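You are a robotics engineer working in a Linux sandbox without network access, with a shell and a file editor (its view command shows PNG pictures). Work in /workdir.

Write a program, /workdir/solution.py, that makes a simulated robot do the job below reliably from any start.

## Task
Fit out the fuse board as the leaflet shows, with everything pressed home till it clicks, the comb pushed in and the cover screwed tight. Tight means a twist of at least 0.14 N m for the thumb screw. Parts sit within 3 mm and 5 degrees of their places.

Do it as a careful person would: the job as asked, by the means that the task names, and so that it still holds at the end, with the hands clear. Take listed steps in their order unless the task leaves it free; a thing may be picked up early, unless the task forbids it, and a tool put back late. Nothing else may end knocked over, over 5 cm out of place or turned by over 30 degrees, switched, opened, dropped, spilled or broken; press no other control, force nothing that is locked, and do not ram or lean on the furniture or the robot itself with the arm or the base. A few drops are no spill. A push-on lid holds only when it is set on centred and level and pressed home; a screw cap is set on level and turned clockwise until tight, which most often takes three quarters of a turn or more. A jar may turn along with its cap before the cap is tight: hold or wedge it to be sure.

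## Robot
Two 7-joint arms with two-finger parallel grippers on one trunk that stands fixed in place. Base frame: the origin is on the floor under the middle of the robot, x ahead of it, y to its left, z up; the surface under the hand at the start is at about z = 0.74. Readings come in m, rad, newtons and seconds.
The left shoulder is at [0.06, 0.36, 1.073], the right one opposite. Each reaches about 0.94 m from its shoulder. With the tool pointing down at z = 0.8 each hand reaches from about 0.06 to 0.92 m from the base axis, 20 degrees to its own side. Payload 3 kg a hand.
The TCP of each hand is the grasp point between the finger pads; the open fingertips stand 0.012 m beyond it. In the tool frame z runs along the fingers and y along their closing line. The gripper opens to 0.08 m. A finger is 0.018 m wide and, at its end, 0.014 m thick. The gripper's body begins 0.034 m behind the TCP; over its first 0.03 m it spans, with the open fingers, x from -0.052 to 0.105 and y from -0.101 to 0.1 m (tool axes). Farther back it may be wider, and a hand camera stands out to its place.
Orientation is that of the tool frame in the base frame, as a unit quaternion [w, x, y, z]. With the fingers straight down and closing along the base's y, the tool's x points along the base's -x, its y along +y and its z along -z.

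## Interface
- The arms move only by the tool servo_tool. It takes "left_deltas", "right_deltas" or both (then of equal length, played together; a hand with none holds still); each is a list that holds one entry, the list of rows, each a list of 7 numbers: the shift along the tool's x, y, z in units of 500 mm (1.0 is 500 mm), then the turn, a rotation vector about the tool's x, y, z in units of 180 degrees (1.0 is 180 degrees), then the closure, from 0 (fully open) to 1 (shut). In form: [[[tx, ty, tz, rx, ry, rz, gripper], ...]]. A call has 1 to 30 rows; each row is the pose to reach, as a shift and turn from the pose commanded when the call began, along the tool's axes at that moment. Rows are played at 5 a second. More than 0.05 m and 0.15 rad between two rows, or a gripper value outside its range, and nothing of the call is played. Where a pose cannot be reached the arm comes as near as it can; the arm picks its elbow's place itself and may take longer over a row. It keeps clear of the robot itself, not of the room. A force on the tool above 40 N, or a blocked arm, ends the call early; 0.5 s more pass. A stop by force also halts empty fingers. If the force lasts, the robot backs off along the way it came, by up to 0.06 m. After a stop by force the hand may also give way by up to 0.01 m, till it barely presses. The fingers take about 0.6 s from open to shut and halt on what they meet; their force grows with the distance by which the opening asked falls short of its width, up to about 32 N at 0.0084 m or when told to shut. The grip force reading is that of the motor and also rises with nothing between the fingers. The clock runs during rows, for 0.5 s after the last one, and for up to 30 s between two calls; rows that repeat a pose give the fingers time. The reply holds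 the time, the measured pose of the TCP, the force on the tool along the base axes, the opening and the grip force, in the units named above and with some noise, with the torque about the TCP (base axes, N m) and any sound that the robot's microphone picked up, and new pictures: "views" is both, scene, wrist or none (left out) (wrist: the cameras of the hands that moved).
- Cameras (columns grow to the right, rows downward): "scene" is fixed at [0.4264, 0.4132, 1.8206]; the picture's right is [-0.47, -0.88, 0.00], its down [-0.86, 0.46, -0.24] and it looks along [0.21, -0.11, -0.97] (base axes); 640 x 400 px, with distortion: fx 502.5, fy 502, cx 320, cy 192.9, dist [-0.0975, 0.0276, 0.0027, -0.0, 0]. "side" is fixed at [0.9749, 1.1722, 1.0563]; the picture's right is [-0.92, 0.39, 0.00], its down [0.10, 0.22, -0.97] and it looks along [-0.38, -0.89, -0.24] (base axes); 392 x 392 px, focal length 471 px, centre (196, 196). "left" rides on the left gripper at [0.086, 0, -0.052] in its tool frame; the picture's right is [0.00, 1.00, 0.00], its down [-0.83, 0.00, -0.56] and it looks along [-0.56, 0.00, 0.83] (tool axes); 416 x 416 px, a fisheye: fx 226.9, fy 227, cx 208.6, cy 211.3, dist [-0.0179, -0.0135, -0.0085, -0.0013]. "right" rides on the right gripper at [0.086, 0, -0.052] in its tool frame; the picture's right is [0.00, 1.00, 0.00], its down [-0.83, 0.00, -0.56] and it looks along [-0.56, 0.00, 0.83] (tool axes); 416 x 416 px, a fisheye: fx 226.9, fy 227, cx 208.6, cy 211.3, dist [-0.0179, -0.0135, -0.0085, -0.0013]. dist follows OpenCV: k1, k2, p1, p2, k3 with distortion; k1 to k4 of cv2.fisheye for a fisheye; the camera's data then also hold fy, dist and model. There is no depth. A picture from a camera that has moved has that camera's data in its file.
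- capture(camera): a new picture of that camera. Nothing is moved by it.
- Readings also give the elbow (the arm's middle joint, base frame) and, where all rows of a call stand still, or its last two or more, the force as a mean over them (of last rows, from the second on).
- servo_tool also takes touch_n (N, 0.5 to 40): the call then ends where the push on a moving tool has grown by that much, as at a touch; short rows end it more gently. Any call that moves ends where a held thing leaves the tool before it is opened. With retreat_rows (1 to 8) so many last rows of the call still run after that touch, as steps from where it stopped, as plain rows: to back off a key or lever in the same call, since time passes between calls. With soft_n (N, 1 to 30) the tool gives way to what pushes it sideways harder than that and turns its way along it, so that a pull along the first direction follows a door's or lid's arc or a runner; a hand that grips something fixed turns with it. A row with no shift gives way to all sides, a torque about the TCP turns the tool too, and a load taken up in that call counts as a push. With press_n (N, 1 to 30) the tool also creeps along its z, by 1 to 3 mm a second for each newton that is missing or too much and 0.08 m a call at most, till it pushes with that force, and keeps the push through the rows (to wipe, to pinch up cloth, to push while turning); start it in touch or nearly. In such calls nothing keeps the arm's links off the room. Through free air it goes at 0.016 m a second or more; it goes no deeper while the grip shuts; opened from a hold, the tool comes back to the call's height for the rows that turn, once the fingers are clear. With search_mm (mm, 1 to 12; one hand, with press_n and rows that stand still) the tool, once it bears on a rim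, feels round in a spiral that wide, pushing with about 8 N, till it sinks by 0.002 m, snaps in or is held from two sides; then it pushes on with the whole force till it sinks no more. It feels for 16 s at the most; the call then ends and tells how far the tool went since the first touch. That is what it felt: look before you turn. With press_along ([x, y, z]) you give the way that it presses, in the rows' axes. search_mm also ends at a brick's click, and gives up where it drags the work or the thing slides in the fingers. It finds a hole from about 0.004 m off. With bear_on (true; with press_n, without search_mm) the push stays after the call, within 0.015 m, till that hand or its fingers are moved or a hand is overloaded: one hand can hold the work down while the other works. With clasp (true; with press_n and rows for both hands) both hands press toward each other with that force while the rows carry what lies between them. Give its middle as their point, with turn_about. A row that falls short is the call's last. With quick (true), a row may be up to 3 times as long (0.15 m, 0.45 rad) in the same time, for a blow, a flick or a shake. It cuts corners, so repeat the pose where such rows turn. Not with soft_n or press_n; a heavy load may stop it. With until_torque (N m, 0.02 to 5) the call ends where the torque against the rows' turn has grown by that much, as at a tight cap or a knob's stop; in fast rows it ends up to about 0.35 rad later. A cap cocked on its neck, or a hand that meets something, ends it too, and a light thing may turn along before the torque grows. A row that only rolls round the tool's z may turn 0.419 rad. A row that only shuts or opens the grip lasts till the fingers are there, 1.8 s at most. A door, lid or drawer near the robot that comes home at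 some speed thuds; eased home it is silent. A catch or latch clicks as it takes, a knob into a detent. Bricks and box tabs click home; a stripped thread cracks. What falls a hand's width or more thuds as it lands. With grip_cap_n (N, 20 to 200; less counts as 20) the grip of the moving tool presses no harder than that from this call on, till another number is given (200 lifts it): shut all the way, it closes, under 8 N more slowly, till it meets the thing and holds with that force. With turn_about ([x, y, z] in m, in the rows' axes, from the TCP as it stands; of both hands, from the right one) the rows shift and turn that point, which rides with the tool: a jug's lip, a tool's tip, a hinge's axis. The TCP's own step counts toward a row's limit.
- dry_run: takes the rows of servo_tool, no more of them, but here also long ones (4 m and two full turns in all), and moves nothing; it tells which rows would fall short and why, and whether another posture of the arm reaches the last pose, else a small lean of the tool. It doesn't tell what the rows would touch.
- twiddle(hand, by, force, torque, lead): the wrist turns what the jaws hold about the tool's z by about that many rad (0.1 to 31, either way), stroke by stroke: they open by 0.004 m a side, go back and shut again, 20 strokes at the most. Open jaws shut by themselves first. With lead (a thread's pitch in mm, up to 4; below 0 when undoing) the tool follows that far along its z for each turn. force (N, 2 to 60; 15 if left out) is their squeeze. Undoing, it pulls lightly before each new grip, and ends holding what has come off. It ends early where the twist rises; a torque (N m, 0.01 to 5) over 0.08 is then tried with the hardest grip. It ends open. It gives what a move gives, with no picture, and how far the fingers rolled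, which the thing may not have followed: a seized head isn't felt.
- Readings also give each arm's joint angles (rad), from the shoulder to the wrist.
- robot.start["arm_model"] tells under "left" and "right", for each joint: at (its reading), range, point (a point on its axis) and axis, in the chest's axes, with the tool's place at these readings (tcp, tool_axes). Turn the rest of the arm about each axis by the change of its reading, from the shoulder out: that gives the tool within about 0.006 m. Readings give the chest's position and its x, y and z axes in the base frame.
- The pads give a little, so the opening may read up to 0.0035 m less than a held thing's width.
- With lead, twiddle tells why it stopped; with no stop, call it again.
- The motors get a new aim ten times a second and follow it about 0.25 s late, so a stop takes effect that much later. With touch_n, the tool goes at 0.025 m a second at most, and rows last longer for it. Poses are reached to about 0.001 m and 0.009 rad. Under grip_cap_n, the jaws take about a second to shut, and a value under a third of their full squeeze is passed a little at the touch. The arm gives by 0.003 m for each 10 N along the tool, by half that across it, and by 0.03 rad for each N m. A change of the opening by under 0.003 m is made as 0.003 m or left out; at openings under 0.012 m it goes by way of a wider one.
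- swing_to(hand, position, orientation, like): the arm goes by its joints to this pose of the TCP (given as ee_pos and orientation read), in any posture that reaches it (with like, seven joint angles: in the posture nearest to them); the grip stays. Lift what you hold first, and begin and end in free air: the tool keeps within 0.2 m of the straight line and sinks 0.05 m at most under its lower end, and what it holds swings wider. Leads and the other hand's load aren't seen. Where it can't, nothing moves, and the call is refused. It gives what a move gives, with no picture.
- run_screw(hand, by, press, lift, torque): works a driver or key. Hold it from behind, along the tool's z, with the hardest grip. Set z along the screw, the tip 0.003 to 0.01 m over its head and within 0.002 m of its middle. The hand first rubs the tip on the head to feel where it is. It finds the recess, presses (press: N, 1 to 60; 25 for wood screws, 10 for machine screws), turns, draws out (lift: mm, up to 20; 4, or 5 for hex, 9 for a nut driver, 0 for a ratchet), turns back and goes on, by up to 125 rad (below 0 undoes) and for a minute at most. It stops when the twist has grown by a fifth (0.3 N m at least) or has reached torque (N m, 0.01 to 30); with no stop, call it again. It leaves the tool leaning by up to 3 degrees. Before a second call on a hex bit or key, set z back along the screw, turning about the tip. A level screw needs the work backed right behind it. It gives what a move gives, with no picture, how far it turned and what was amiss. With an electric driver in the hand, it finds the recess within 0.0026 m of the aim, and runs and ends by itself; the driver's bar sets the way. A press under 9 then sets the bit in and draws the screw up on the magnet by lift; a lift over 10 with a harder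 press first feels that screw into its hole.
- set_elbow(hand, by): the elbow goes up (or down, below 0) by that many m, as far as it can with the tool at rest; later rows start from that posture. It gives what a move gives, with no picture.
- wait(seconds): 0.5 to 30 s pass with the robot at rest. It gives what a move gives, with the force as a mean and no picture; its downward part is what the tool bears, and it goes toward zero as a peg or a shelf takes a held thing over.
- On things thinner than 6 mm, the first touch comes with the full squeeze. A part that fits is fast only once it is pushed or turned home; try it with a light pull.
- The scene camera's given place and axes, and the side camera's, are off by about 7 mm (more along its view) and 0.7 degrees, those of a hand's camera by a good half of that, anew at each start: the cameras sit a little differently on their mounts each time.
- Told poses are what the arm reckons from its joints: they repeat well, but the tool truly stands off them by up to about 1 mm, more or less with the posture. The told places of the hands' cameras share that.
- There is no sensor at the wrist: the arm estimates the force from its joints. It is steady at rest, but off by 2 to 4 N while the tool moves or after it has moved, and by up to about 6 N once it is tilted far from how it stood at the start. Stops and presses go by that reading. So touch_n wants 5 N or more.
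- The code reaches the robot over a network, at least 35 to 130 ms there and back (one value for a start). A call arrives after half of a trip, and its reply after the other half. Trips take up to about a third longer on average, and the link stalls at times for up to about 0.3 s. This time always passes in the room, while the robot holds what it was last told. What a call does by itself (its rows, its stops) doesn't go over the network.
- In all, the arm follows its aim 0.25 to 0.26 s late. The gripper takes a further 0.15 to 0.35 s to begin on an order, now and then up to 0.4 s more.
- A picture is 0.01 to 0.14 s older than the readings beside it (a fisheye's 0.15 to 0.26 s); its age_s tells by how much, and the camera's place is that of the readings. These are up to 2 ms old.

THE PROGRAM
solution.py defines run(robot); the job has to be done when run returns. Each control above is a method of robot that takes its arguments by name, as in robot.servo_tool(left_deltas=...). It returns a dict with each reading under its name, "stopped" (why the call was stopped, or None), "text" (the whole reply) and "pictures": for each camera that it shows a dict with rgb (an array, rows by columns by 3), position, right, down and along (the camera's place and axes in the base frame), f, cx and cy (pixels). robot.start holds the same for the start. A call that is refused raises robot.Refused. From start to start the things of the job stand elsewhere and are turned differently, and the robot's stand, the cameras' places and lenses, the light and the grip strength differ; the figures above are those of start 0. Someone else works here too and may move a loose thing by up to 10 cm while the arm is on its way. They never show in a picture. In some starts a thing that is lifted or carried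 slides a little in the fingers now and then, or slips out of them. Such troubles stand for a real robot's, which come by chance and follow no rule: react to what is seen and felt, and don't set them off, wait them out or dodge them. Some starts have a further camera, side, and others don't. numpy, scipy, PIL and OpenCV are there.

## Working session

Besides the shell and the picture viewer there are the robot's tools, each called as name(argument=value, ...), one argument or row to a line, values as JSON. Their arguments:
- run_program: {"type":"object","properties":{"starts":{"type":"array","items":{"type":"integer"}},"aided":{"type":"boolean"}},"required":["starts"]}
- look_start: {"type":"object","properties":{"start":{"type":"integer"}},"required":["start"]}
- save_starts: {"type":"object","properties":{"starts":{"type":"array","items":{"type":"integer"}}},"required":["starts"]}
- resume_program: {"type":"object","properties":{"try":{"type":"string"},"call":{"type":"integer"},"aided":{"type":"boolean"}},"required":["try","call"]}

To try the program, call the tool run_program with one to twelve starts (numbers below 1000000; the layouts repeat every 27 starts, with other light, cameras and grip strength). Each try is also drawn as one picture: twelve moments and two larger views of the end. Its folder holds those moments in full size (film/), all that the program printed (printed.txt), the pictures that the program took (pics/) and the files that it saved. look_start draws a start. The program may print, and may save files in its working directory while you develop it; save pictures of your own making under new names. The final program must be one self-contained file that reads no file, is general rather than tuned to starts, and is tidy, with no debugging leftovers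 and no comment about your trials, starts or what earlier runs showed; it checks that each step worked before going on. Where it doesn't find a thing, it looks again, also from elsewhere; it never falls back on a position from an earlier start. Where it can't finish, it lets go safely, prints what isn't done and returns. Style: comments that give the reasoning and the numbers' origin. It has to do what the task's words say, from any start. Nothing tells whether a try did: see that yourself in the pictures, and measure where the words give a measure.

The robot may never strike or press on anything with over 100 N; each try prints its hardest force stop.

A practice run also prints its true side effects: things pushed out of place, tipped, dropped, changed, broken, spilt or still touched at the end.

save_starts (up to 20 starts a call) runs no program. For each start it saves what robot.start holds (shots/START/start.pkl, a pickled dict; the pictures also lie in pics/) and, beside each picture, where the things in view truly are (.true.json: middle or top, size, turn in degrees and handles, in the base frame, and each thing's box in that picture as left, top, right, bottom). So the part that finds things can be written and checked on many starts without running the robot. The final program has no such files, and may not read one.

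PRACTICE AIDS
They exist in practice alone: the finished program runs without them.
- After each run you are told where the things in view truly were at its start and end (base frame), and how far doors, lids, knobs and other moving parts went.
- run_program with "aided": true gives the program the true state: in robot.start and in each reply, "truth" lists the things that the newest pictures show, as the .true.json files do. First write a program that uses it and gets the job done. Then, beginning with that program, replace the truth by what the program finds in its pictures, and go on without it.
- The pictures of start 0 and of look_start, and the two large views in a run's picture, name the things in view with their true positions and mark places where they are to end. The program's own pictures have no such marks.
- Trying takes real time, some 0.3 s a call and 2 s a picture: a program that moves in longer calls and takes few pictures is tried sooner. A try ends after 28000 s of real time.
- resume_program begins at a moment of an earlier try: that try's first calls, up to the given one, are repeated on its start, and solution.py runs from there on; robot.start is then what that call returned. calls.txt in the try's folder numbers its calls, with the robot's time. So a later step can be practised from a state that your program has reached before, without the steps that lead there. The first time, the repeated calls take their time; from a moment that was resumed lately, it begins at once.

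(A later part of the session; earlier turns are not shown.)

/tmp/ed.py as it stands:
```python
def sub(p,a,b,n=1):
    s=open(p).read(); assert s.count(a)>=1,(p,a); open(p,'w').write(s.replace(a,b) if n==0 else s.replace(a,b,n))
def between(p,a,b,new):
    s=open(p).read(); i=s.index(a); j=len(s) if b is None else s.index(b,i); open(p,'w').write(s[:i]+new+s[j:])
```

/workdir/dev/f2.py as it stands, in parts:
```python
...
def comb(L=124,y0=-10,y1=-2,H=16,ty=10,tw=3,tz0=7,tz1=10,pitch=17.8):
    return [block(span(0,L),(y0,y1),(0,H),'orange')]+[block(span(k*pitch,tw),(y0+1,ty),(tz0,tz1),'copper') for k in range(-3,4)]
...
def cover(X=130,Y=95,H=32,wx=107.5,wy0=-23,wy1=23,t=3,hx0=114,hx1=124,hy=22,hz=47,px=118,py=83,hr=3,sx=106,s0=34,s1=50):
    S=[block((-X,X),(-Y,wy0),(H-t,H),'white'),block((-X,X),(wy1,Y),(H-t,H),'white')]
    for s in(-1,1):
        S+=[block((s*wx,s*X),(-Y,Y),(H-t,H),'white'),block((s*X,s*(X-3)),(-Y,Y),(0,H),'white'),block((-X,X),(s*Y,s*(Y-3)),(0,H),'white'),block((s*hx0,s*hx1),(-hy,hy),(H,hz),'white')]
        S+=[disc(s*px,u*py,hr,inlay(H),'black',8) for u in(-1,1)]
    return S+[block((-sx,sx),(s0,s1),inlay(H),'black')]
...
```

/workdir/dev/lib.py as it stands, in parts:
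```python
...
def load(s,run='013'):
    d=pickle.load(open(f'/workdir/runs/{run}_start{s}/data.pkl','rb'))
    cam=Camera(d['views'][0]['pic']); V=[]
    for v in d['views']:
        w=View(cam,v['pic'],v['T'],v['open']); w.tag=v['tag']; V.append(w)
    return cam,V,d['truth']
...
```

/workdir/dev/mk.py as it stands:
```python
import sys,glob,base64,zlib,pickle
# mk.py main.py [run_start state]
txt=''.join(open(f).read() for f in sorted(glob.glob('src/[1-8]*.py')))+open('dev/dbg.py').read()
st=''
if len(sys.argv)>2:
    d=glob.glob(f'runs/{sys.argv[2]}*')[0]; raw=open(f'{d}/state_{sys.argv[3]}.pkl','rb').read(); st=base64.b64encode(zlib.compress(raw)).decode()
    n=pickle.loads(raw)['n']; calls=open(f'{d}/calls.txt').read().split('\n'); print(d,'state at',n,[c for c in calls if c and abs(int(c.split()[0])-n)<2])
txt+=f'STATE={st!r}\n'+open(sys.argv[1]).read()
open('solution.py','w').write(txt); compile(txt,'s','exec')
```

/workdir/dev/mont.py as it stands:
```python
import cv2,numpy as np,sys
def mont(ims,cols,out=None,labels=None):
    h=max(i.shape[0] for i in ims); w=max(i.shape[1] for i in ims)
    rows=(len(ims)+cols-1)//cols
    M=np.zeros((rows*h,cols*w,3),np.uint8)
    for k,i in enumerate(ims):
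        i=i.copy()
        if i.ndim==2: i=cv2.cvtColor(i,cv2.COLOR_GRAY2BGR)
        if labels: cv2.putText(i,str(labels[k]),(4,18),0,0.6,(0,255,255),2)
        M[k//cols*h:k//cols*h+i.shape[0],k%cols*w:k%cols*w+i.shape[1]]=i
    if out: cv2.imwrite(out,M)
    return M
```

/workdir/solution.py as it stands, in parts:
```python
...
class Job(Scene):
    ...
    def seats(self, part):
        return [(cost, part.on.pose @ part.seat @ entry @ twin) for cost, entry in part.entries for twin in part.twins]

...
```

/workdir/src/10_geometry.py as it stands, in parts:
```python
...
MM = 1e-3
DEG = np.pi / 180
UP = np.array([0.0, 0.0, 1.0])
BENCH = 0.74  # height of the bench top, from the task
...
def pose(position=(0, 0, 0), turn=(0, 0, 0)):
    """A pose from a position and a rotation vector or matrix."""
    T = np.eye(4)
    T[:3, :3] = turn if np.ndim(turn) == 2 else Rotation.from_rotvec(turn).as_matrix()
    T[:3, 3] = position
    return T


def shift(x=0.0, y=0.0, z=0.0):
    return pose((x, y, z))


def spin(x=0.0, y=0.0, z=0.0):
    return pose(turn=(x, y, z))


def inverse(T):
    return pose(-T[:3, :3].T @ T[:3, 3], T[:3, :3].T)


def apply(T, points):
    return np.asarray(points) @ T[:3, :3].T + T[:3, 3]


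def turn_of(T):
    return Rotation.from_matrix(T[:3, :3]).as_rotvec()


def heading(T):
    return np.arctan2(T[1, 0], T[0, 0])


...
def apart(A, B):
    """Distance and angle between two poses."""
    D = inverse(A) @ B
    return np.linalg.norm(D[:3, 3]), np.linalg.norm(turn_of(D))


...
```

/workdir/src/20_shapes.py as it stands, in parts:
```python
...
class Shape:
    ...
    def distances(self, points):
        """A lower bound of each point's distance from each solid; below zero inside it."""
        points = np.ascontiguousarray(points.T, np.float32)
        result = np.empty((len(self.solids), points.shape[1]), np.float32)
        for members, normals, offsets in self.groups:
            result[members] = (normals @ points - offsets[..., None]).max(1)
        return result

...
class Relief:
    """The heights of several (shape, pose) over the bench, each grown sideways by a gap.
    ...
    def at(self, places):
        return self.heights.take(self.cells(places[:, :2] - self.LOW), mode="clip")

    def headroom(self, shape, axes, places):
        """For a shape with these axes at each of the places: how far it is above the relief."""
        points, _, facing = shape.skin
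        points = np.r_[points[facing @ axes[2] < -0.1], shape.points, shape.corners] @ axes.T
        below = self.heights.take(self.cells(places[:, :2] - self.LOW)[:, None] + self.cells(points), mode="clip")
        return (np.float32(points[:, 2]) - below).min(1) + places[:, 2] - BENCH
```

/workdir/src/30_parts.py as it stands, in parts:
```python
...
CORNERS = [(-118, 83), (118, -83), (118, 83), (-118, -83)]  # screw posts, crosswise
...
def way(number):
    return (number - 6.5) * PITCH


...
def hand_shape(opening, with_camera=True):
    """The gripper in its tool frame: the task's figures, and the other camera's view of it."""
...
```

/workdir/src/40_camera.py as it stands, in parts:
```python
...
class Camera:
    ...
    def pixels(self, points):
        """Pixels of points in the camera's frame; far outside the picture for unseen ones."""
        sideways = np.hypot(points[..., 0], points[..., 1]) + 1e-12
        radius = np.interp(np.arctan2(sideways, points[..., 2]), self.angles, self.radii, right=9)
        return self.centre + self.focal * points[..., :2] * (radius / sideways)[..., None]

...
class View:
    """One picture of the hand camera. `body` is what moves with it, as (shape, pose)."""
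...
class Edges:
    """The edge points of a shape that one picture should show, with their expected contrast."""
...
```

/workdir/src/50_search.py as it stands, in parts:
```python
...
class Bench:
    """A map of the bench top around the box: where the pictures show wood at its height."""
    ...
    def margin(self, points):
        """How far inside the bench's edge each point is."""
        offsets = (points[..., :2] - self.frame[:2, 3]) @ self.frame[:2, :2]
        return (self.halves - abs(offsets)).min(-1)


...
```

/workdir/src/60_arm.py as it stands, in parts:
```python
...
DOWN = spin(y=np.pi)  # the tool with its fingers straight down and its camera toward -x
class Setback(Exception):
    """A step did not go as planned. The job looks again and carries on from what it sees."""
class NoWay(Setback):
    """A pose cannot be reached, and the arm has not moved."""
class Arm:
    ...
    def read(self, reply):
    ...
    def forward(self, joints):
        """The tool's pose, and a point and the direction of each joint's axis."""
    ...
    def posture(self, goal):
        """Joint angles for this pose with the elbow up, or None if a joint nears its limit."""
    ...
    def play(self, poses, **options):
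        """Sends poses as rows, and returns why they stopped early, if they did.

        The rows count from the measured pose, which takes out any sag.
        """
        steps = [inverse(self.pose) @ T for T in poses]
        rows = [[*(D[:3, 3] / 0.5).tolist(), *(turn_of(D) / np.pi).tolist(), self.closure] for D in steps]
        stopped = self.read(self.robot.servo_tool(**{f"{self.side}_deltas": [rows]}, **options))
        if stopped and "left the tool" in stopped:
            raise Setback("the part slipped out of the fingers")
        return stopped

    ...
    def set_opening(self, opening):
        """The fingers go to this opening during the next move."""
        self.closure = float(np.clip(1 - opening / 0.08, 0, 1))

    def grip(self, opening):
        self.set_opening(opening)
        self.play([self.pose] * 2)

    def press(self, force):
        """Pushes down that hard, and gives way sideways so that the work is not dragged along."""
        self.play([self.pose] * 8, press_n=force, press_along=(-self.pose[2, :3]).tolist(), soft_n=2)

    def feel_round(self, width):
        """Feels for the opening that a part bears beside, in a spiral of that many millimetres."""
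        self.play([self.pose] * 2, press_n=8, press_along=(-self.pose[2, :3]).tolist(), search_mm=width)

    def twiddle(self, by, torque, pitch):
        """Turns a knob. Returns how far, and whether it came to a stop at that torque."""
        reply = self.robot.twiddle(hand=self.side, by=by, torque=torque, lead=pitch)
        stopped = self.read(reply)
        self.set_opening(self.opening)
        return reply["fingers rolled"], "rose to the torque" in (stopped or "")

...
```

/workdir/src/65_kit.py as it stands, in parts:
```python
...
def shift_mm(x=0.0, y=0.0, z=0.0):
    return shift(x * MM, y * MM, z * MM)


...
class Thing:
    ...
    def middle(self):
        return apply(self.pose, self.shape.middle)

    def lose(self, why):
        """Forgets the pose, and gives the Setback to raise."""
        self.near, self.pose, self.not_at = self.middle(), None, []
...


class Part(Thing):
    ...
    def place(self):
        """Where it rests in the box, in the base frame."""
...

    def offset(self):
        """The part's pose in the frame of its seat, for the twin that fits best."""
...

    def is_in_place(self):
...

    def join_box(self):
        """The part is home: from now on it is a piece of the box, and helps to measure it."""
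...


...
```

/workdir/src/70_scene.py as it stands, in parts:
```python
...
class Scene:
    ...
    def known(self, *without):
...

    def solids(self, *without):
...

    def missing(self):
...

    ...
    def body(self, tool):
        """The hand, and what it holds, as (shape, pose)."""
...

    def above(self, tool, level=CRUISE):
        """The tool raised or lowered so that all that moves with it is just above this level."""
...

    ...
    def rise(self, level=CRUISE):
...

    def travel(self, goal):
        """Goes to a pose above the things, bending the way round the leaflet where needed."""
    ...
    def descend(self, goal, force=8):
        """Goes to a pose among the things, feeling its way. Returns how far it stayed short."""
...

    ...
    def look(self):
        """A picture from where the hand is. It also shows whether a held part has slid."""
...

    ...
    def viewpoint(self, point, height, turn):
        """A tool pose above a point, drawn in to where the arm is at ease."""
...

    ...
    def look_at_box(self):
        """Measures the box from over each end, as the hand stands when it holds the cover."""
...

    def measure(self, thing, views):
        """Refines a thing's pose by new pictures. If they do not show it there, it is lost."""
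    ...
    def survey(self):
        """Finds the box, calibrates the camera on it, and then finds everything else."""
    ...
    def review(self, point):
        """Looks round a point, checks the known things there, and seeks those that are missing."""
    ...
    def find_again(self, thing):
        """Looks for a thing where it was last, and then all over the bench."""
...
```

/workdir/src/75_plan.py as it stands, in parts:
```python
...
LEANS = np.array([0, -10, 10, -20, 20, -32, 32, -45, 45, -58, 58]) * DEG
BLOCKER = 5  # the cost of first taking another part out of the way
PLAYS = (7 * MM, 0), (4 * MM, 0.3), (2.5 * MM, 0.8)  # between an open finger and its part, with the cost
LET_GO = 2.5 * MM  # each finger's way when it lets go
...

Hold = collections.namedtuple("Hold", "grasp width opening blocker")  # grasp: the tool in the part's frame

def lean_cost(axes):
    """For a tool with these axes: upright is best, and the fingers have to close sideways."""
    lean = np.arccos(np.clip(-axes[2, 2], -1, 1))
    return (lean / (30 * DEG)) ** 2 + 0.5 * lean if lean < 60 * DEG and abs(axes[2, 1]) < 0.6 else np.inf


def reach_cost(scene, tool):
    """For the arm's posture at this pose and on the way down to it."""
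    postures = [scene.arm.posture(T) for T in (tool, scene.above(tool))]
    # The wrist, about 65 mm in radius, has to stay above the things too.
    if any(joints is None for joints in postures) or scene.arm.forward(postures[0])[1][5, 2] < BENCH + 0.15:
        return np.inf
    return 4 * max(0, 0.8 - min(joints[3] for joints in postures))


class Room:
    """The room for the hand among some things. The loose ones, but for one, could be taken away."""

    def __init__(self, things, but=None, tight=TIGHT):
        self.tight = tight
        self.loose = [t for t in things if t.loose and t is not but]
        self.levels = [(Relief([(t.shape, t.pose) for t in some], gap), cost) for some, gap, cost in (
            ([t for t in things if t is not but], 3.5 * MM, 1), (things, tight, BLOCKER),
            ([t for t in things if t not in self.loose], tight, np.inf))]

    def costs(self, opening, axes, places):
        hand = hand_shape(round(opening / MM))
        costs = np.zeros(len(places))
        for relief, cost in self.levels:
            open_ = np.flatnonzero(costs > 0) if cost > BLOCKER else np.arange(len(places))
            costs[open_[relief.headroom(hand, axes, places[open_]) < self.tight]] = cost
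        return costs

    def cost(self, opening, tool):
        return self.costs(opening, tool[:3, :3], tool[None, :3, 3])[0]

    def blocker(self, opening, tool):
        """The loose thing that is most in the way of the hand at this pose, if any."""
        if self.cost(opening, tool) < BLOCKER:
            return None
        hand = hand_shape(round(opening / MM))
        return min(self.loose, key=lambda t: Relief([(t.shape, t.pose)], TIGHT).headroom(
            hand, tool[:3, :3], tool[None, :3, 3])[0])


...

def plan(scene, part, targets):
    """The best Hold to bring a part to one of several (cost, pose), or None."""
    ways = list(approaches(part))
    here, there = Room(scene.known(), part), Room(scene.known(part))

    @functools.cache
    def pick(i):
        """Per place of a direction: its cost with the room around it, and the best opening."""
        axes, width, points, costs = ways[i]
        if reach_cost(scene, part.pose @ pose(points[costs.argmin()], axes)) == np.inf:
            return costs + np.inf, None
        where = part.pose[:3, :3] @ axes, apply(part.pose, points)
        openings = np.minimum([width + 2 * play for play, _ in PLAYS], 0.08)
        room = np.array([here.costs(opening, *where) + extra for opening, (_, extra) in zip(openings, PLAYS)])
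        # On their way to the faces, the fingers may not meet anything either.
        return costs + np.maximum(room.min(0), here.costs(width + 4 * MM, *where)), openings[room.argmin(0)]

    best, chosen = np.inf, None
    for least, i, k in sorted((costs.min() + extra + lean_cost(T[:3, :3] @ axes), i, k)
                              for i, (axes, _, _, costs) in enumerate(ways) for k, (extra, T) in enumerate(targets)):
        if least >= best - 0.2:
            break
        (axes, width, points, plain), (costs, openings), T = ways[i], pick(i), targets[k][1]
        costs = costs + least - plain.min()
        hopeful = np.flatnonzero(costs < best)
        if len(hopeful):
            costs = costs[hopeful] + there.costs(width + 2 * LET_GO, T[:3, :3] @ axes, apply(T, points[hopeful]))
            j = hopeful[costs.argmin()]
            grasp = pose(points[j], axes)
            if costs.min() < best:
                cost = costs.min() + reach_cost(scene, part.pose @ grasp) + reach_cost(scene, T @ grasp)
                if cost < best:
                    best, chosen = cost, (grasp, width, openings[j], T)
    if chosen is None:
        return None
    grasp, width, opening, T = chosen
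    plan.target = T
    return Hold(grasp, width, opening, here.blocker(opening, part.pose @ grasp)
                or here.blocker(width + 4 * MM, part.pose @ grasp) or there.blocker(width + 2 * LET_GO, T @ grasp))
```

```bash
cd /workdir && python - <<'E'
exec(open('/tmp/ed.py').read())
p='src/75_plan.py'
sub(p,"BLOCKER = 5  # the cost of first taking another part out of the way\n","REGRIP = 4  # the cost of setting a part down on its way, to take it another way round\nBLOCKER = 5  # the cost of first taking another part out of the way\n")
sub(p,'''Hold = collections.namedtuple("Hold", "grasp width opening blocker")''','''Hold = collections.namedtuple("Hold", "cost grasp width opening blocker")''')
between(p,"def reach_cost(scene, tool):","class Room:",'''def reach_cost(scene, tool):
    """For the arm's posture at this pose and on the way down to it."""
    postures = [scene.arm.posture(T) for T in (tool, scene.above(tool))]
    if any(joints is None for joints in postures):
        return np.inf
    # The forearm and the wrist, about 65 mm in radius, have to stay clear of the things too.
    elbow, _, wrist, flange = scene.arm.forward(postures[0])[1][3:]
    links = np.r_[np.linspace(elbow, wrist, 8), [flange]]
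    leaflet = scene.leaflet.shape.distances(apply(inverse(scene.leaflet.pose), links))
    if links[:, 2].min() < BENCH + 0.15 or leaflet.min() < 0.065:
        return np.inf
    return 4 * max(0, 0.8 - min(joints[3] for joints in postures))


''')
sub(p,"    plan.target = T\n","")
sub(p,"return Hold(grasp,","return Hold(best, grasp,")
sub(p,'''def plan(scene, part, targets):
    """The best Hold to bring a part to one of several (cost, pose), or None."""''','''def seats(part):
    """(cost, pose) of each way in which the part may be let go at its place."""
    return [(cost, part.place() @ entry @ twin) for cost, entry in part.entries for twin in part.twins]


def free_spots(scene, part, start):
    """Two places on the bare bench: well clear of all things, easy to reach, and near the start."""
    bench, radius = scene.bench, part.shape.radius
    free = Relief(scene.solids(part), bench.STEP).at(bench.points) == 0
    clear = ndimage.distance_transform_edt(free.reshape(bench.SIZE, -1)).ravel() * bench.STEP
    reach = np.linalg.norm(bench.points[:, :2] - scene.arm.points[0, :2], axis=1)
    # A leaning hand needs about 0.13 m around the part. The leaflet hides what is behind it.
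    worth = (np.minimum(clear, max(0.13, radius + 0.02)) + 2 * np.minimum(bench.room, radius + 0.03)
             - 0.7 * np.maximum(abs(reach - 0.58) - 0.1, 0) - 0.06 * np.linalg.norm(bench.points - start, axis=1)
             - (apply(inverse(scene.leaflet.pose), bench.points)[:, 1] > -0.1))
    first = bench.points[worth.argmax()]
    return first, bench.points[np.where(np.linalg.norm(bench.points - first, axis=1) > 0.1, worth, -9).argmax()]


def on_spot(shape, spot, turn):
    """The pose of a shape that is turned this way and touches the bench, with its middle over the spot."""
    T = pose(spot, turn[:3, :3]) @ shift(*-shape.middle)
    return shift(z=BENCH - apply(T, shape.corners)[:, 2].min()) @ T


def stopovers(scene, part, start):
    """(cost, pose) of each way in which the part may be set down on the bench."""
    return [(REGRIP * (1 + regrips) + 0.5 * k, on_spot(part.shape, spot, spin(z=bearing + yaw * DEG) @ rest))
            for k, spot in enumerate(free_spots(scene, part, start))
            for bearing in [np.arctan2(*(spot - scene.arm.points[0])[1::-1])]
            for yaw in (0, 90, 180, 270) for regrips, rest in part.rests]


def plan(scene, part, targets):
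    """The best Hold to bring a part to one of several (cost, pose), or None."""''')
sub(p,'''    for least, i, k in sorted((costs.min() + extra + lean_cost(T[:3, :3] @ axes), i, k)
                              for i, (axes, _, _, costs) in enumerate(ways) for k, (extra, T) in enumerate(targets)):
        if least >= best - 0.2:
            break
''','''    extras, turns = np.array([extra for extra, _ in targets]), np.array([T[:3, :3] for _, T in targets])
    bounds = np.array([costs.min() + extras + lean_cost(turns @ axes) for axes, _, _, costs in ways])
    for i, k in zip(*np.unravel_index(bounds.argsort(None), (len(ways), len(targets)))):
        least = bounds[i, k]
        if least >= best - 0.2:
            break
''')
between(p,"    lean = np.arccos(np.clip(-axes[2, 2]","def reach_cost",'''    lean = np.arccos(np.clip(-axes[..., 2, 2], -1, 1))
    return np.where((lean < 60 * DEG) & (abs(axes[..., 2, 1]) < 0.6), (lean / (30 * DEG)) ** 2 + 0.5 * lean, np.inf)


''')
E
cat > src/80_job.py <<'E'


# --------------------------------------------------------------------------------------
# The job. Each step starts from what is known now, so a setback only costs a few more steps.
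# --------------------------------------------------------------------------------------

STEPS = 30  # for one part, before the job is given up; three are enough when all goes well
PUSH = 30  # N; the task says that push fits take up to about 25
TORQUE = 0.2  # N m; tight is 0.14, and the arm's estimate is good to about 0.04
THREAD_PITCH = 0.7  # mm
EMPTY = 1.5 * MM  # an opening under that holds nothing: the thinnest thing is a pin of 2.6 mm


class Job(Scene):
    def __init__(self, robot):
        super().__init__(robot)
        self.stalls = 0  # how often the part has not gone in since it was last gripped

    def work(self):
        for part in self.parts:
            for _ in range(STEPS):
                if not part.home:
                    self.attempt(self.step, part)
            if not part.home:
                return
            note("HOME", part.name, save=self)

    def attempt(self, step, *arguments):
        """Brings the hand back above the things, notes what it still holds, and takes a step."""
        try:
            if self.held and self.arm.opening < EMPTY:
                self.held.pose = self.arm.pose @ self.in_hand
                self.held.lose("has slipped out")
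                self.held = None
            self.rise()
            step(*arguments)
        except (Setback, self.robot.Refused) as setback:
            print(f"Setback: {setback}")

    def step(self, part):
        if self.bench is None:
            self.survey()
        elif self.box.pose is None:
            self.find_again(self.box)
        elif self.held:
            self.deliver(self.held is part and self.stalls < 2)
        elif part.pose is None:
            self.find_again(part)
        elif lost := [p for p in self.missing() if p.near is not None]:
            # Where it lies, it could be in the way. If it does not show now, its turn will come.
            self.review(lost[0].near)
            lost[0].near = None
        elif isinstance(part, Screw) and self.turning_room(self.box.pose) < 8 * MM:
            self.slide_box()
        elif part.is_in_place() and self.stalls < 2:
            self.finish(part)
        else:
            self.fetch(part)

    def stand_clear(self):
        """Sets down what the hand may still hold, and takes it well away from the work."""
        for _ in range(4):
            if self.held:
                self.attempt(self.deliver, False)
        self.attempt(self.rise, BENCH + 0.3)

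    # Fetching

    def fetch(self, part):
        """Picks up the part or, where another one is in the way, that one."""
        others = [p for p in self.known(part) if p.loose]
        strays = [p for p in others if (abs(apply(inverse(self.box.pose), p.middle())[:2]) < (0.13, 0.095)).all()]
        if strays:
            mover = strays[0]
            hold = plan(self, mover, stopovers(self, mover, mover.middle()))
        else:
            mover, hold = part, self.easiest([part] + [p for p in others if p.kind == part.kind])
        for _ in range(3):
            if hold and hold.blocker:
                mover = hold.blocker
                hold = plan(self, mover, stopovers(self, mover, mover.middle()))
        note("plan", mover.name, hold=hold and (round(float(hold.cost), 1), mm(hold.grasp), round(hold.opening * 1e3), hold.blocker and hold.blocker.name))
        if hold is None or hold.blocker:
            raise mover.lose("cannot be gripped where it seems to be")
        if isinstance(mover, Cover):
            self.look_at_box()  # the cover will hide it
        self.pick(mover, hold)

    def easiest(self, alike):
        """Of parts that are alike, the first one swaps with the easiest. Returns its Hold."""
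        part, holds = alike[0], []
        for other in alike:
            hold = plan(self, other, seats(part))
            if hold is None or hold.cost > REGRIP:
                hold = plan(self, other, seats(part) + stopovers(self, other, other.middle()))
            holds.append(hold)
        costs = [hold.cost if hold else np.inf for hold in holds]
        other, hold = alike[np.argmin(costs)], holds[np.argmin(costs)]
        part.pose, other.pose = other.pose, part.pose
        return hold._replace(blocker=other) if hold and hold.blocker is part else hold

    def pick(self, part, hold):
        arm, views = self.arm, []
        arm.set_opening(hold.opening)
        self.travel(self.above(part.pose @ hold.grasp))
        planned = part.pose
        for height in (25 * MM, 0):
            views.append(self.look())
            self.measure(part, views)
            if np.linalg.norm(apply(planned, part.shape.middle) - part.middle()) > 6 * MM:
                return  # too far off for the room that was planned with
            if self.descend(shift(z=height) @ part.pose @ hold.grasp) > 2.5 * MM:
                raise part.lose("is not as free as it seemed")
        arm.grip(0)
        note("gripped", opening=arm.opening * 1e3, width=hold.width * 1e3, off=mm(inverse(arm.pose) @ part.pose @ hold.grasp))
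        # The pads give by about a millimetre.
        if abs(arm.opening + MM - hold.width) > 3 * MM:
            arm.grip(hold.opening)
            raise part.lose("did not come between the fingers")
        self.held, self.in_hand, self.stalls, arm.clicked = part, inverse(hold.grasp), 0, False

    # Delivering

    def deliver(self, into_box):
        """Takes the held part to its place or, if this grip does not allow that, to the bench."""
        part = self.held
        target = self.best_target(seats(part)) if into_box else None
        if target is not None:
            return self.insert(part, inverse(self.box.pose) @ target)
        # As a last resort it is set down just as it hangs under the upright hand.
        start = self.arm.pose[:3, 3]
        anyhow = [(99, on_spot(part.shape, spot, self.viewpoint(spot, 0, 0) @ self.in_hand))
                  for spot in free_spots(self, part, start)]
        target = self.best_target(stopovers(self, part, start))
        self.set_down(part, anyhow[0][1] if target is None else target)

    def best_target(self, targets):
        """The cheapest of several (cost, pose) that the part can be brought to as it is held."""
        room = Room(self.known(), tight=0.3 * MM)
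        best, chosen = np.inf, None
        for cost, T in targets:
            tool = T @ inverse(self.in_hand)
            cost += lean_cost(tool[:3, :3])
            if cost < best:
                crowding = room.cost(self.arm.opening + MM + 2 * LET_GO, tool)
                cost += np.inf if crowding >= BLOCKER else crowding + reach_cost(self, tool)
                if cost < best:
                    best, chosen = cost, T
        return chosen

    def let_go(self, T):
        """Opens the fingers a little. The part is expected to come to rest at this pose."""
        self.held.pose, self.held = T, None
        self.arm.grip(self.arm.opening + MM + 2 * LET_GO)
        self.rise()

    def set_down(self, part, T):
        tool = T @ inverse(self.in_hand)
        self.travel(self.above(tool))
        self.look()
        self.descend(shift(z=-3 * MM) @ tool, 6)
        T = self.arm.pose @ self.in_hand
        note("set down", part.name, at=mm(T))
        # It tips over onto the face that is nearest to the bench.
        lie = max(part.lies, key=lambda lie: lie[2, :3] @ T[2, :3])
        tilt = Rotation.align_vectors([UP], [T[:3, :3] @ lie[2, :3]])[0].as_matrix()
        self.let_go(on_spot(part.shape, apply(T, part.shape.middle) * (1, 1, 0), pose(turn=tilt) @ T))
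        self.stalls = 0
        if np.trace(tilt) < 2.99:
            part.lose("has tipped over")

    def insert(self, part, entry):
        """Lowers the held part to `entry`, a pose in the box's frame, and lets it go there."""
        arm, box = self.arm, self.box

        def foot(T):
            return apply(T, part.shape.corners)[:, 2].min()

        def tool(x, z):
            return box.pose @ shift(x, 0, z) @ entry @ inverse(self.in_hand)

        def proud():
            return foot(arm.pose @ self.in_hand) - foot(box.pose @ entry)

        fall = foot(box.pose @ entry) - part.place()[2, 3]
        self.travel(self.above(tool(part.aside * MM, 0)))
        views = []
        for x in (part.aside * MM, 0):
            views.append(self.look())
            if not isinstance(part, Cover):
                self.measure(box, views)
            # On the step to the side it may meet its neighbour a little early, which is a good guide.
            if self.descend(tool(x, part.poise * MM - fall)) > 3 * MM:
                raise self.stall(part)
        self.descend(tool(0, 0 if fall > 2 * MM else -4 * MM), 6)
        note("lowered", proud=proud() * 1e3, entry=mm(inverse(part.seat) @ entry), at=mm(inverse(part.place()) @ arm.pose @ self.in_hand))
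        if proud() > 2.5 * MM:
            self.look()
            arm.feel_round(2.5)
            note("felt", proud=proud() * 1e3, at=mm(inverse(part.place()) @ arm.pose @ self.in_hand))
            arm.press(2)
            if proud() > 2.5 * MM:
                raise self.stall(part)
        twin = max(part.twins, key=lambda twin: np.trace(inverse(part.seat) @ entry @ twin))
        if part.clicks and apart(entry @ twin, part.seat)[1] < DEG:
            self.click(part)
        if isinstance(part, Cover):
            # Feeling round drags the box along; it now stands under the cover.
            box.pose = shift(*((arm.pose @ self.in_hand)[:3, 3] - part.place()[:3, 3]) * (1, 1, 0)) @ box.pose
        self.let_go(part.place() @ inverse(twin))

    def stall(self, part):
        """Counts a failure to go in. After the second one, the box is looked at from all sides."""
        self.stalls += 1
        if self.stalls > 1:
            self.box.lose("may not be as it seems")
        return Setback(f"the {part.name} did not go in")

    def click(self, part):
        """Presses on a part till it clicks; if it does not, it may be bearing on an edge."""
        arm = self.arm
        arm.press(PUSH)
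        if part.clicks and not arm.clicked:
            arm.feel_round(2)
            arm.press(PUSH)
        note("pressed", clicked=arm.clicked)
        arm.press(2)

    # Pushing home

    def finish(self, part):
        if isinstance(part, Screw):
            self.tighten(part)
        elif isinstance(part, Comb):
            self.push_comb(part)
        elif isinstance(part, Cover):
            self.check_cover(part)
        elif not self.arm.clicked:
            self.press_home(part)
        part.join_box()
        self.stalls, self.arm.clicked = 0, False

    def hover(self, tools, opening):
        """Goes above the best of several poses in the box's frame, and returns that one."""
        room = Room([self.leaflet], tight=0.3 * MM)
        costs = [room.cost(opening, self.box.pose @ T) + reach_cost(self, self.box.pose @ T) for T in tools]
        if min(costs) >= BLOCKER:
            raise NoWay("the hand has no room over the box")
        self.arm.set_opening(opening)
        self.travel(self.above(self.box.pose @ tools[np.argmin(costs)]))
        return tools[np.argmin(costs)]

    def confirm(self, part, T):
        """Looks whether the part is at this pose in the box, and measures both."""
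        views = [self.look()]
        part.pose = self.box.pose @ T
        self.measure(self.box, views)
        part.pose = self.box.pose @ T
        self.measure(part, views)
        note("confirm", part.name, offset=mm(part.offset()))
        if not part.is_in_place():
            raise part.lose("is not in its place")

    def press_home(self, part):
        """Presses a part down with the fingertips."""
        arm, box = self.arm, self.box
        height, turn, opening = part.thumb
        T = inverse(box.pose) @ part.pose
        # The fingertips stand 12 mm beyond the TCP.
        tool = self.hover([part.seat @ shift_mm(part.aside / 2, 0, height + 12) @ spin(z=(turn + half) * DEG) @ DOWN
                           for half in (0, 180)], opening * MM)
        self.confirm(part, T)
        self.descend(shift(z=-5 * MM) @ box.pose @ tool, 6)
        note("touch", tool=mm(inverse(box.pose @ tool) @ arm.pose))
        if arm.pose[2, 3] > (box.pose @ tool)[2, 3] - 3 * MM:
            self.click(part)
        proud = arm.pose[2, 3] - (box.pose @ tool)[2, 3]
        note("fingertips", proud=proud * 1e3)
        self.rise()
        # A part that has clicked unheard lies 1.5 mm lower than one that has not.
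        if not arm.clicked and not -2 * MM < proud < (0.5 if part.clicks else 1.5) * MM:
            self.stalls += 1
            raise part.lose("did not go home")

    def push_comb(self, comb):
        """Slides the comb along the ribs till its pins are in the breakers."""
        box = self.box
        T = inverse(box.pose) @ comb.pose
        # One finger goes down behind the comb and the other outside the wall. The hand leans
        # back from the toggles; its finger's outer face is then 34 mm ahead of the TCP.
        tool = self.hover([shift_mm(way(7), -111, 35) @ spin(x=10 * DEG) @ spin(z=half) @ DOWN for half in (0, np.pi)],
                          40 * MM)
        self.confirm(comb, T)
        if self.descend(box.pose @ tool) > 3 * MM:
            raise comb.lose("is in the finger's way")
        note("short", self.descend(box.pose @ shift_mm(y=29) @ tool) * 1e3)
        self.descend(box.pose @ shift_mm(y=23) @ tool)
        self.rise()
        self.confirm(comb, comb.seat)
        if comb.offset()[1, 3] < -1.5 * MM:
            raise Setback("the comb is not fully in")

    def check_cover(self, cover):
        """With the cover counted as a piece of the box, pictures from both ends have to fit it."""
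        box, shape = self.box, self.box.shape
        cover.join_box()
        try:
            self.look_at_box()
        except Setback:
            cover.near = box.near
            raise
        finally:
            box.shape, cover.home = shape, False

    # The screws

    def turning_room(self, T):
        """With the box at this pose: the least room of a hand that turns over a corner of it.

        The hand's body sweeps a circle of 108 mm, 118 mm above the bench, that has to miss the
        leaflet. Upright it reaches 0.8 m from the shoulder.
        """
        corners = apply(T, np.array([(x, y, 118) for x, y in CORNERS]) * MM)
        circle = np.array([spin(z=k * 10 * DEG)[:3, 0] for k in range(36)]) * 108 * MM
        swept = apply(inverse(self.leaflet.pose), (corners[:, None] + circle).reshape(-1, 3))
        reach = np.linalg.norm(corners[:, :2] - self.arm.points[0, :2], axis=1)
        return min(self.leaflet.shape.distances(swept).min(), 0.8 - reach.max())

    def slide_box(self):
        """Draws the box by the breakers' noses just far enough for the hand to turn the screws."""
        arm, box = self.arm, self.box
        others = Relief(self.solids(box), 3 * MM)
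        steps = sorted((shift_mm(x, y) for x, y in itertools.product(range(-150, 151, 5), repeat=2)),
                       key=lambda T: np.linalg.norm(T[:2, 3]))
        rim = box.shape.corners[:8]
        step = next((T for T in steps if self.turning_room(T @ box.pose) > 18 * MM
                     and self.bench.margin(apply(T @ box.pose, rim)).min() > 0
                     and others.headroom(box.shape, box.pose[:3, :3], (T @ box.pose)[None, :3, 3])[0] > -MM), None)
        note("slide", step=None if step is None else mm(step), room=self.turning_room(box.pose) * 1e3)
        if step is None:
            raise Setback("there is no room to turn the screws")
        tool = self.hover([shift_mm(z=78.5) @ spin(z=half) @ DOWN for half in (0, np.pi)], 56 * MM)
        self.measure(box, [self.look()])
        if self.descend(box.pose @ tool) > 2 * MM:
            raise box.lose("is not as free as it seemed")
        arm.grip(0)
        start = arm.pose
        try:
            self.descend(step @ start, 20)
        finally:
            box.pose = arm.pose @ inverse(start) @ box.pose
            box.pose = shift(*box.pose[:2, 3], BENCH) @ spin(z=heading(box.pose))
            arm.grip(56 * MM)
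        self.rise()
        self.look_at_box()

    def tighten(self, screw):
        arm, box = self.arm, self.box
        T = inverse(box.pose) @ screw.pose
        # The pads take the knob's upper 8 mm and end 6 mm above the cover.
        tool = self.hover([screw.seat @ shift_mm(z=35) @ spin(z=turn * DEG) @ DOWN for turn in range(0, 360, 45)], 28 * MM)
        self.confirm(screw, T)
        if self.descend(box.pose @ shift(z=screw.offset()[2, 3] / 2) @ tool) > 2 * MM:
            raise screw.lose("is in the fingers' way")
        # A stop counts when the next call, too, stops before it has made a whole stroke.
        stops, turned = 0, 0
        for _ in range(8):
            rolled, tight = arm.twiddle(25, TORQUE, THREAD_PITCH)
            stops, turned = stops + 1 if tight and (not stops or rolled < 2) else int(tight), turned + rolled
            if stops == 2:
                break
        self.rise()
        if stops < 2:
            raise screw.lose("turns without getting tight")
        # After fewer than its six turns it may have jammed: then the picture has to show it low.
        if turned < 5 * 2 * np.pi:
            self.confirm(screw, screw.seat)


def run(robot):
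    job = Job(robot)
    job.work()
    job.stand_clear()
    left = [part.name for part in job.parts if not part.home]
    print("Not done: " + ", ".join(left) if left else "The fuse board is fitted out.")
E
python - <<'E'
exec(open('/tmp/ed.py').read())
sub('/workdir/src/60_arm.py','''            raise Setback("the part slipped out of the fingers")''','''            self.grip(0)  # gives the fingers the time to show that they are empty
            raise Setback("the part has slipped out of the fingers")''')
E
cat > dev/dbg.py <<'E'

# ---- development only
import pickle, time, traceback, base64, zlib, builtins
np.set_printoptions(precision=1, suppress=True, linewidth=220)
class Dbg: robot=None; truth=[]; n=0; k=0; clock=0; log=None; t0=time.time(); snaps=True; part=''
def mm(T): return np.r_[T[:3,3]*1e3, turn_of(T)/DEG].round(1)
def out(line,show=False):
    if Dbg.log is None: Dbg.log=open('log.txt','w')
    Dbg.log.write(line+'\n'); Dbg.log.flush()
    if show: builtins.print(line)
def print(*a): out(f'#{Dbg.n} !! '+' '.join(map(str,a)).replace('Setback: the ','').replace('Setback: ','')[:700],True)
def note(*a,show=False,save=None,**k):
    out(f'#{Dbg.n} '+' '.join(map(str,a))+' '+' '.join(f'{n}={round(float(v),2) if isinstance(v,(float,np.floating)) else v}' for n,v in k.items()),show)
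    if save: save_state(save,str(sum(p.home for p in save.parts)))
def snap(views,shape,T,others=(),count=1,k=2):
    for view in views[-count:]:
        im=cv2.resize(view.rgb[...,::-1].astype(np.uint8),None,fx=k,fy=k,interpolation=cv2.INTER_CUBIC)
        e=Edges(view,shape,T,others)
        if len(e.points):
            o,w,_=e.measure(T,2)
            for p,oo,ww in zip(view.camera.pixels(apply(inverse(view.pose)@T,e.points)),o,w):
                cv2.circle(im,tuple(int(x) for x in ((p+.5)*k-.5)*8),5,(0,255,0) if ww>.2 and abs(oo)<1 else (255,0,255),-1,cv2.LINE_AA,3)
        Dbg.k+=1; cv2.imwrite(f'fit_{Dbg.n:04d}_{Dbg.k:03d}.jpg',im[::-1,::-1],[cv2.IMWRITE_JPEG_QUALITY,85])
def keep(job,views,point):
    st=state_of(job); st['views']=[dict(rgb=v.rgb.astype(np.uint8),told=v.told,tool=v.body[0][1],opening=job.arm.opening) for v in views]; st['point']=point; st['truth']=Dbg.truth
    pickle.dump(st,open(f'review_{Dbg.n:04d}.pkl','wb'))
class Spy:
    def __init__(s,robot): s.r=robot; s.start=robot.start; s.Refused=robot.Refused; Dbg.truth=robot.start.get('truth',[])
    def __getattr__(s,name):
        f=getattr(s.r,name)
        def call(**k):
            r=f(**k); Dbg.n+=1
            if r.get('pictures') and 'truth' in r: Dbg.truth=r['truth']
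            if 'clock' in r:
                Dbg.clock=r['clock']
                side='right' if 'right_deltas' in k or k.get('hand')=='right' else 'left'
                extra=[l[:150] for l in r['text'].split('\n') if l and not l.startswith(('left_','right_','chest','left j','right j','clock'))]
                extra=[l.replace('the force on the tool changed by as much as was asked','TOUCH')[:(36 if 'changed by' in l else 110)].replace('stopped in row','row').replace('(left hand)','') for l in extra]
                out(f"   {Dbg.n} {name[:5]} {side[0]} t{r['clock']:.0f} {' '.join(f'{a}={b}' for a,b in k.items() if 'deltas' not in a and a not in ('press_along','hand','soft_n'))} p{np.array(r[side+'_ee_pos'])*1e3} f{np.array(r.get(side+'_mean force',r[side+'_force']))} o{r[side+'_opening']*1e3:.1f} {extra or ''}")
            return r
        return call
def state_of(job):
    return dict(start={k:v for k,v in job.robot.start.items() if k in ('arm_model','chest position','chest axes')},pic={k:v for k,v in job.robot.start['pictures']['left'].items() if k in ('f','fy','cx','cy','dist')},n=Dbg.n,err=job.camera.error,gain=job.camera.gain,bench=None if job.bench is None else dict(job.bench.__dict__),
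      things=[(t.pose,t.near,getattr(t,'home',None)) for t in (job.box,job.leaflet,job.rack,*job.parts)],closure=job.arm.closure,held=job.parts.index(job.held) if job.held else None,in_hand=job.in_hand)
def save_state(job,name):
    pickle.dump(state_of(job),open(f'state_{name}.pkl','wb')); note('STATE',name,real=time.time()-Dbg.t0)
def load_state(job,st):
    Dbg.n=st['n']; job.camera.error=st['err']; job.camera.gain=st['gain']; job.arm.closure=st['closure']
    job.bench=Bench.__new__(Bench); job.bench.__dict__.update(st['bench'])
    for t,(T,l,h) in zip((job.box,job.leaflet,job.rack,*job.parts),st['things']):
        t.pose,t.near=T,l
        if h: t.join_box()
    if st['held'] is not None: job.held,job.in_hand=job.parts[st['held']],st['in_hand']
def make_job(robot):
    spy=Spy(robot); st=pickle.loads(zlib.decompress(base64.b64decode(STATE))) if STATE else None
    if st: spy.start={**robot.start,**st['start'],'pictures':{'left':{**st['pic'],'rgb':np.zeros((416,416,3))}}}
    job=Job(spy)
    if st: load_state(job,st)
    return job
def run(robot):
    job=make_job(robot)
    try:
        setup(job); job.work(); job.stand_clear()
    except Exception: print(traceback.format_exc()[-700:])
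    left=[p.name for p in job.parts if not p.home]
    print('END', left[:1], f'real {time.time()-Dbg.t0:.0f}')
E
cat > dev/m1.py <<'E'
def setup(job): pass
E
cat > dev/m5.py <<'E'
def setup(job):
    # no tightening
    def tighten(screw): note('skip tighten')
    job.tighten=tighten
E
cat > dev/off.py <<'E'
# offline helpers
import sys,glob,json,pickle,time
for _f in sorted(glob.glob('/workdir/src/[1-8]*.py')): exec(compile(open(_f).read(),_f,'exec'))
STATE=''
exec(open('/workdir/dev/dbg.py').read())
import builtins; print=builtins.print
def out(line,show=False):
    if VERBOSE: builtins.print(line)
VERBOSE=False
def snap(*a,**k): pass
def keep(*a): pass
sys.path.insert(0,'/workdir/dev')
from mont import mont
STARTS=[0,1,2,3,4,5,8,11,13,16,17,21]
class Fake:
    Refused=KeyError
    def __init__(s,n=0): s.start=pickle.load(open(f'/workdir/shots/{n}/start.pkl','rb'))
def job_from(path):
    st=pickle.load(open(path,'rb')); r=Fake(); r.start={**r.start,**st['start'],'pictures':{'left':{**st['pic'],'rgb':np.zeros((416,416,3))}}}
    job=Job(r); load_state(job,st)
    V=[View(job.camera,dict(rgb=v['rgb'],position=v['told'][:3,3],right=v['told'][:3,0],down=v['told'][:3,1],along=v['told'][:3,2]),[(hand_shape(round(v['opening']/MM),False),v['tool'])]) for v in st.get('views',[])]
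    return job,V,st
def draw(view,things,others=(),k=2):
    im=cv2.resize(view.rgb[...,::-1].astype(np.uint8),None,fx=k,fy=k,interpolation=cv2.INTER_CUBIC)
    for i,(s,T) in enumerate(things):
        e=Edges(view,s,T,things[:i]+things[i+1:]+list(others))
        if not len(e.points): continue
        o,w,_=e.measure(T,2)
        for p,oo,ww in zip(view.camera.pixels(apply(inverse(view.pose)@T,e.points)),o,w):
            cv2.circle(im,tuple(int(x) for x in ((p+.5)*k-.5)*8),5,(0,255,0) if ww>.2 and abs(oo)<1 else (255,0,255),-1,cv2.LINE_AA,3)
    return im[::-1,::-1].copy()
E
python dev/mk.py dev/m5.py && cat > /tmp/t.py <<'E'
exec(open('/workdir/dev/off.py').read())
j=Job(Fake(2)); print(len(j.parts))
E
python /tmp/t.py
```

```text
20
```

```bash
cd /workdir && ls && wc -l src/*.py && ls dev && ls runs | tail -20
```

```text
dev
pics
runs
shots
solution.py
src
start0
    67 src/10_geometry.py
   215 src/20_shapes.py
   116 src/30_parts.py
   218 src/40_camera.py
   289 src/50_search.py
   139 src/60_arm.py
   210 src/65_kit.py
   293 src/70_scene.py
   159 src/75_plan.py
   385 src/80_job.py
  2091 total
ba0.py
base0.py
cal0.npy
cam.py
dbg.py
e1.py
e2.py
e3.py
e4.py
e5.py
e6.py
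e7.py
f1.py
f2.py
f3.py
fitlib.py
fits.pkl
fits.py
hand1.py
hand2.py
hs.py
leaf.py
leaf2.py
lib.py
m1.py
m2.py
m3.py
m4.py
m5.py
mk.py
mont.py
o1.py
o2.py
off.py
r5.sh
show.py
t1.py
t10.py
t11.py
t2.py
t3.py
t4.py
t5.py
t6.py
t7.py
t8.py
t9.py
tab.py
013_start0
013_start1
013_start11
013_start13
013_start16
013_start17
013_start2
013_start21
013_start3
013_start4
013_start5
013_start8
014_start2
015_start2
016_start2
017_start2
018_start2
019_start2
020_start2
021_start2
```

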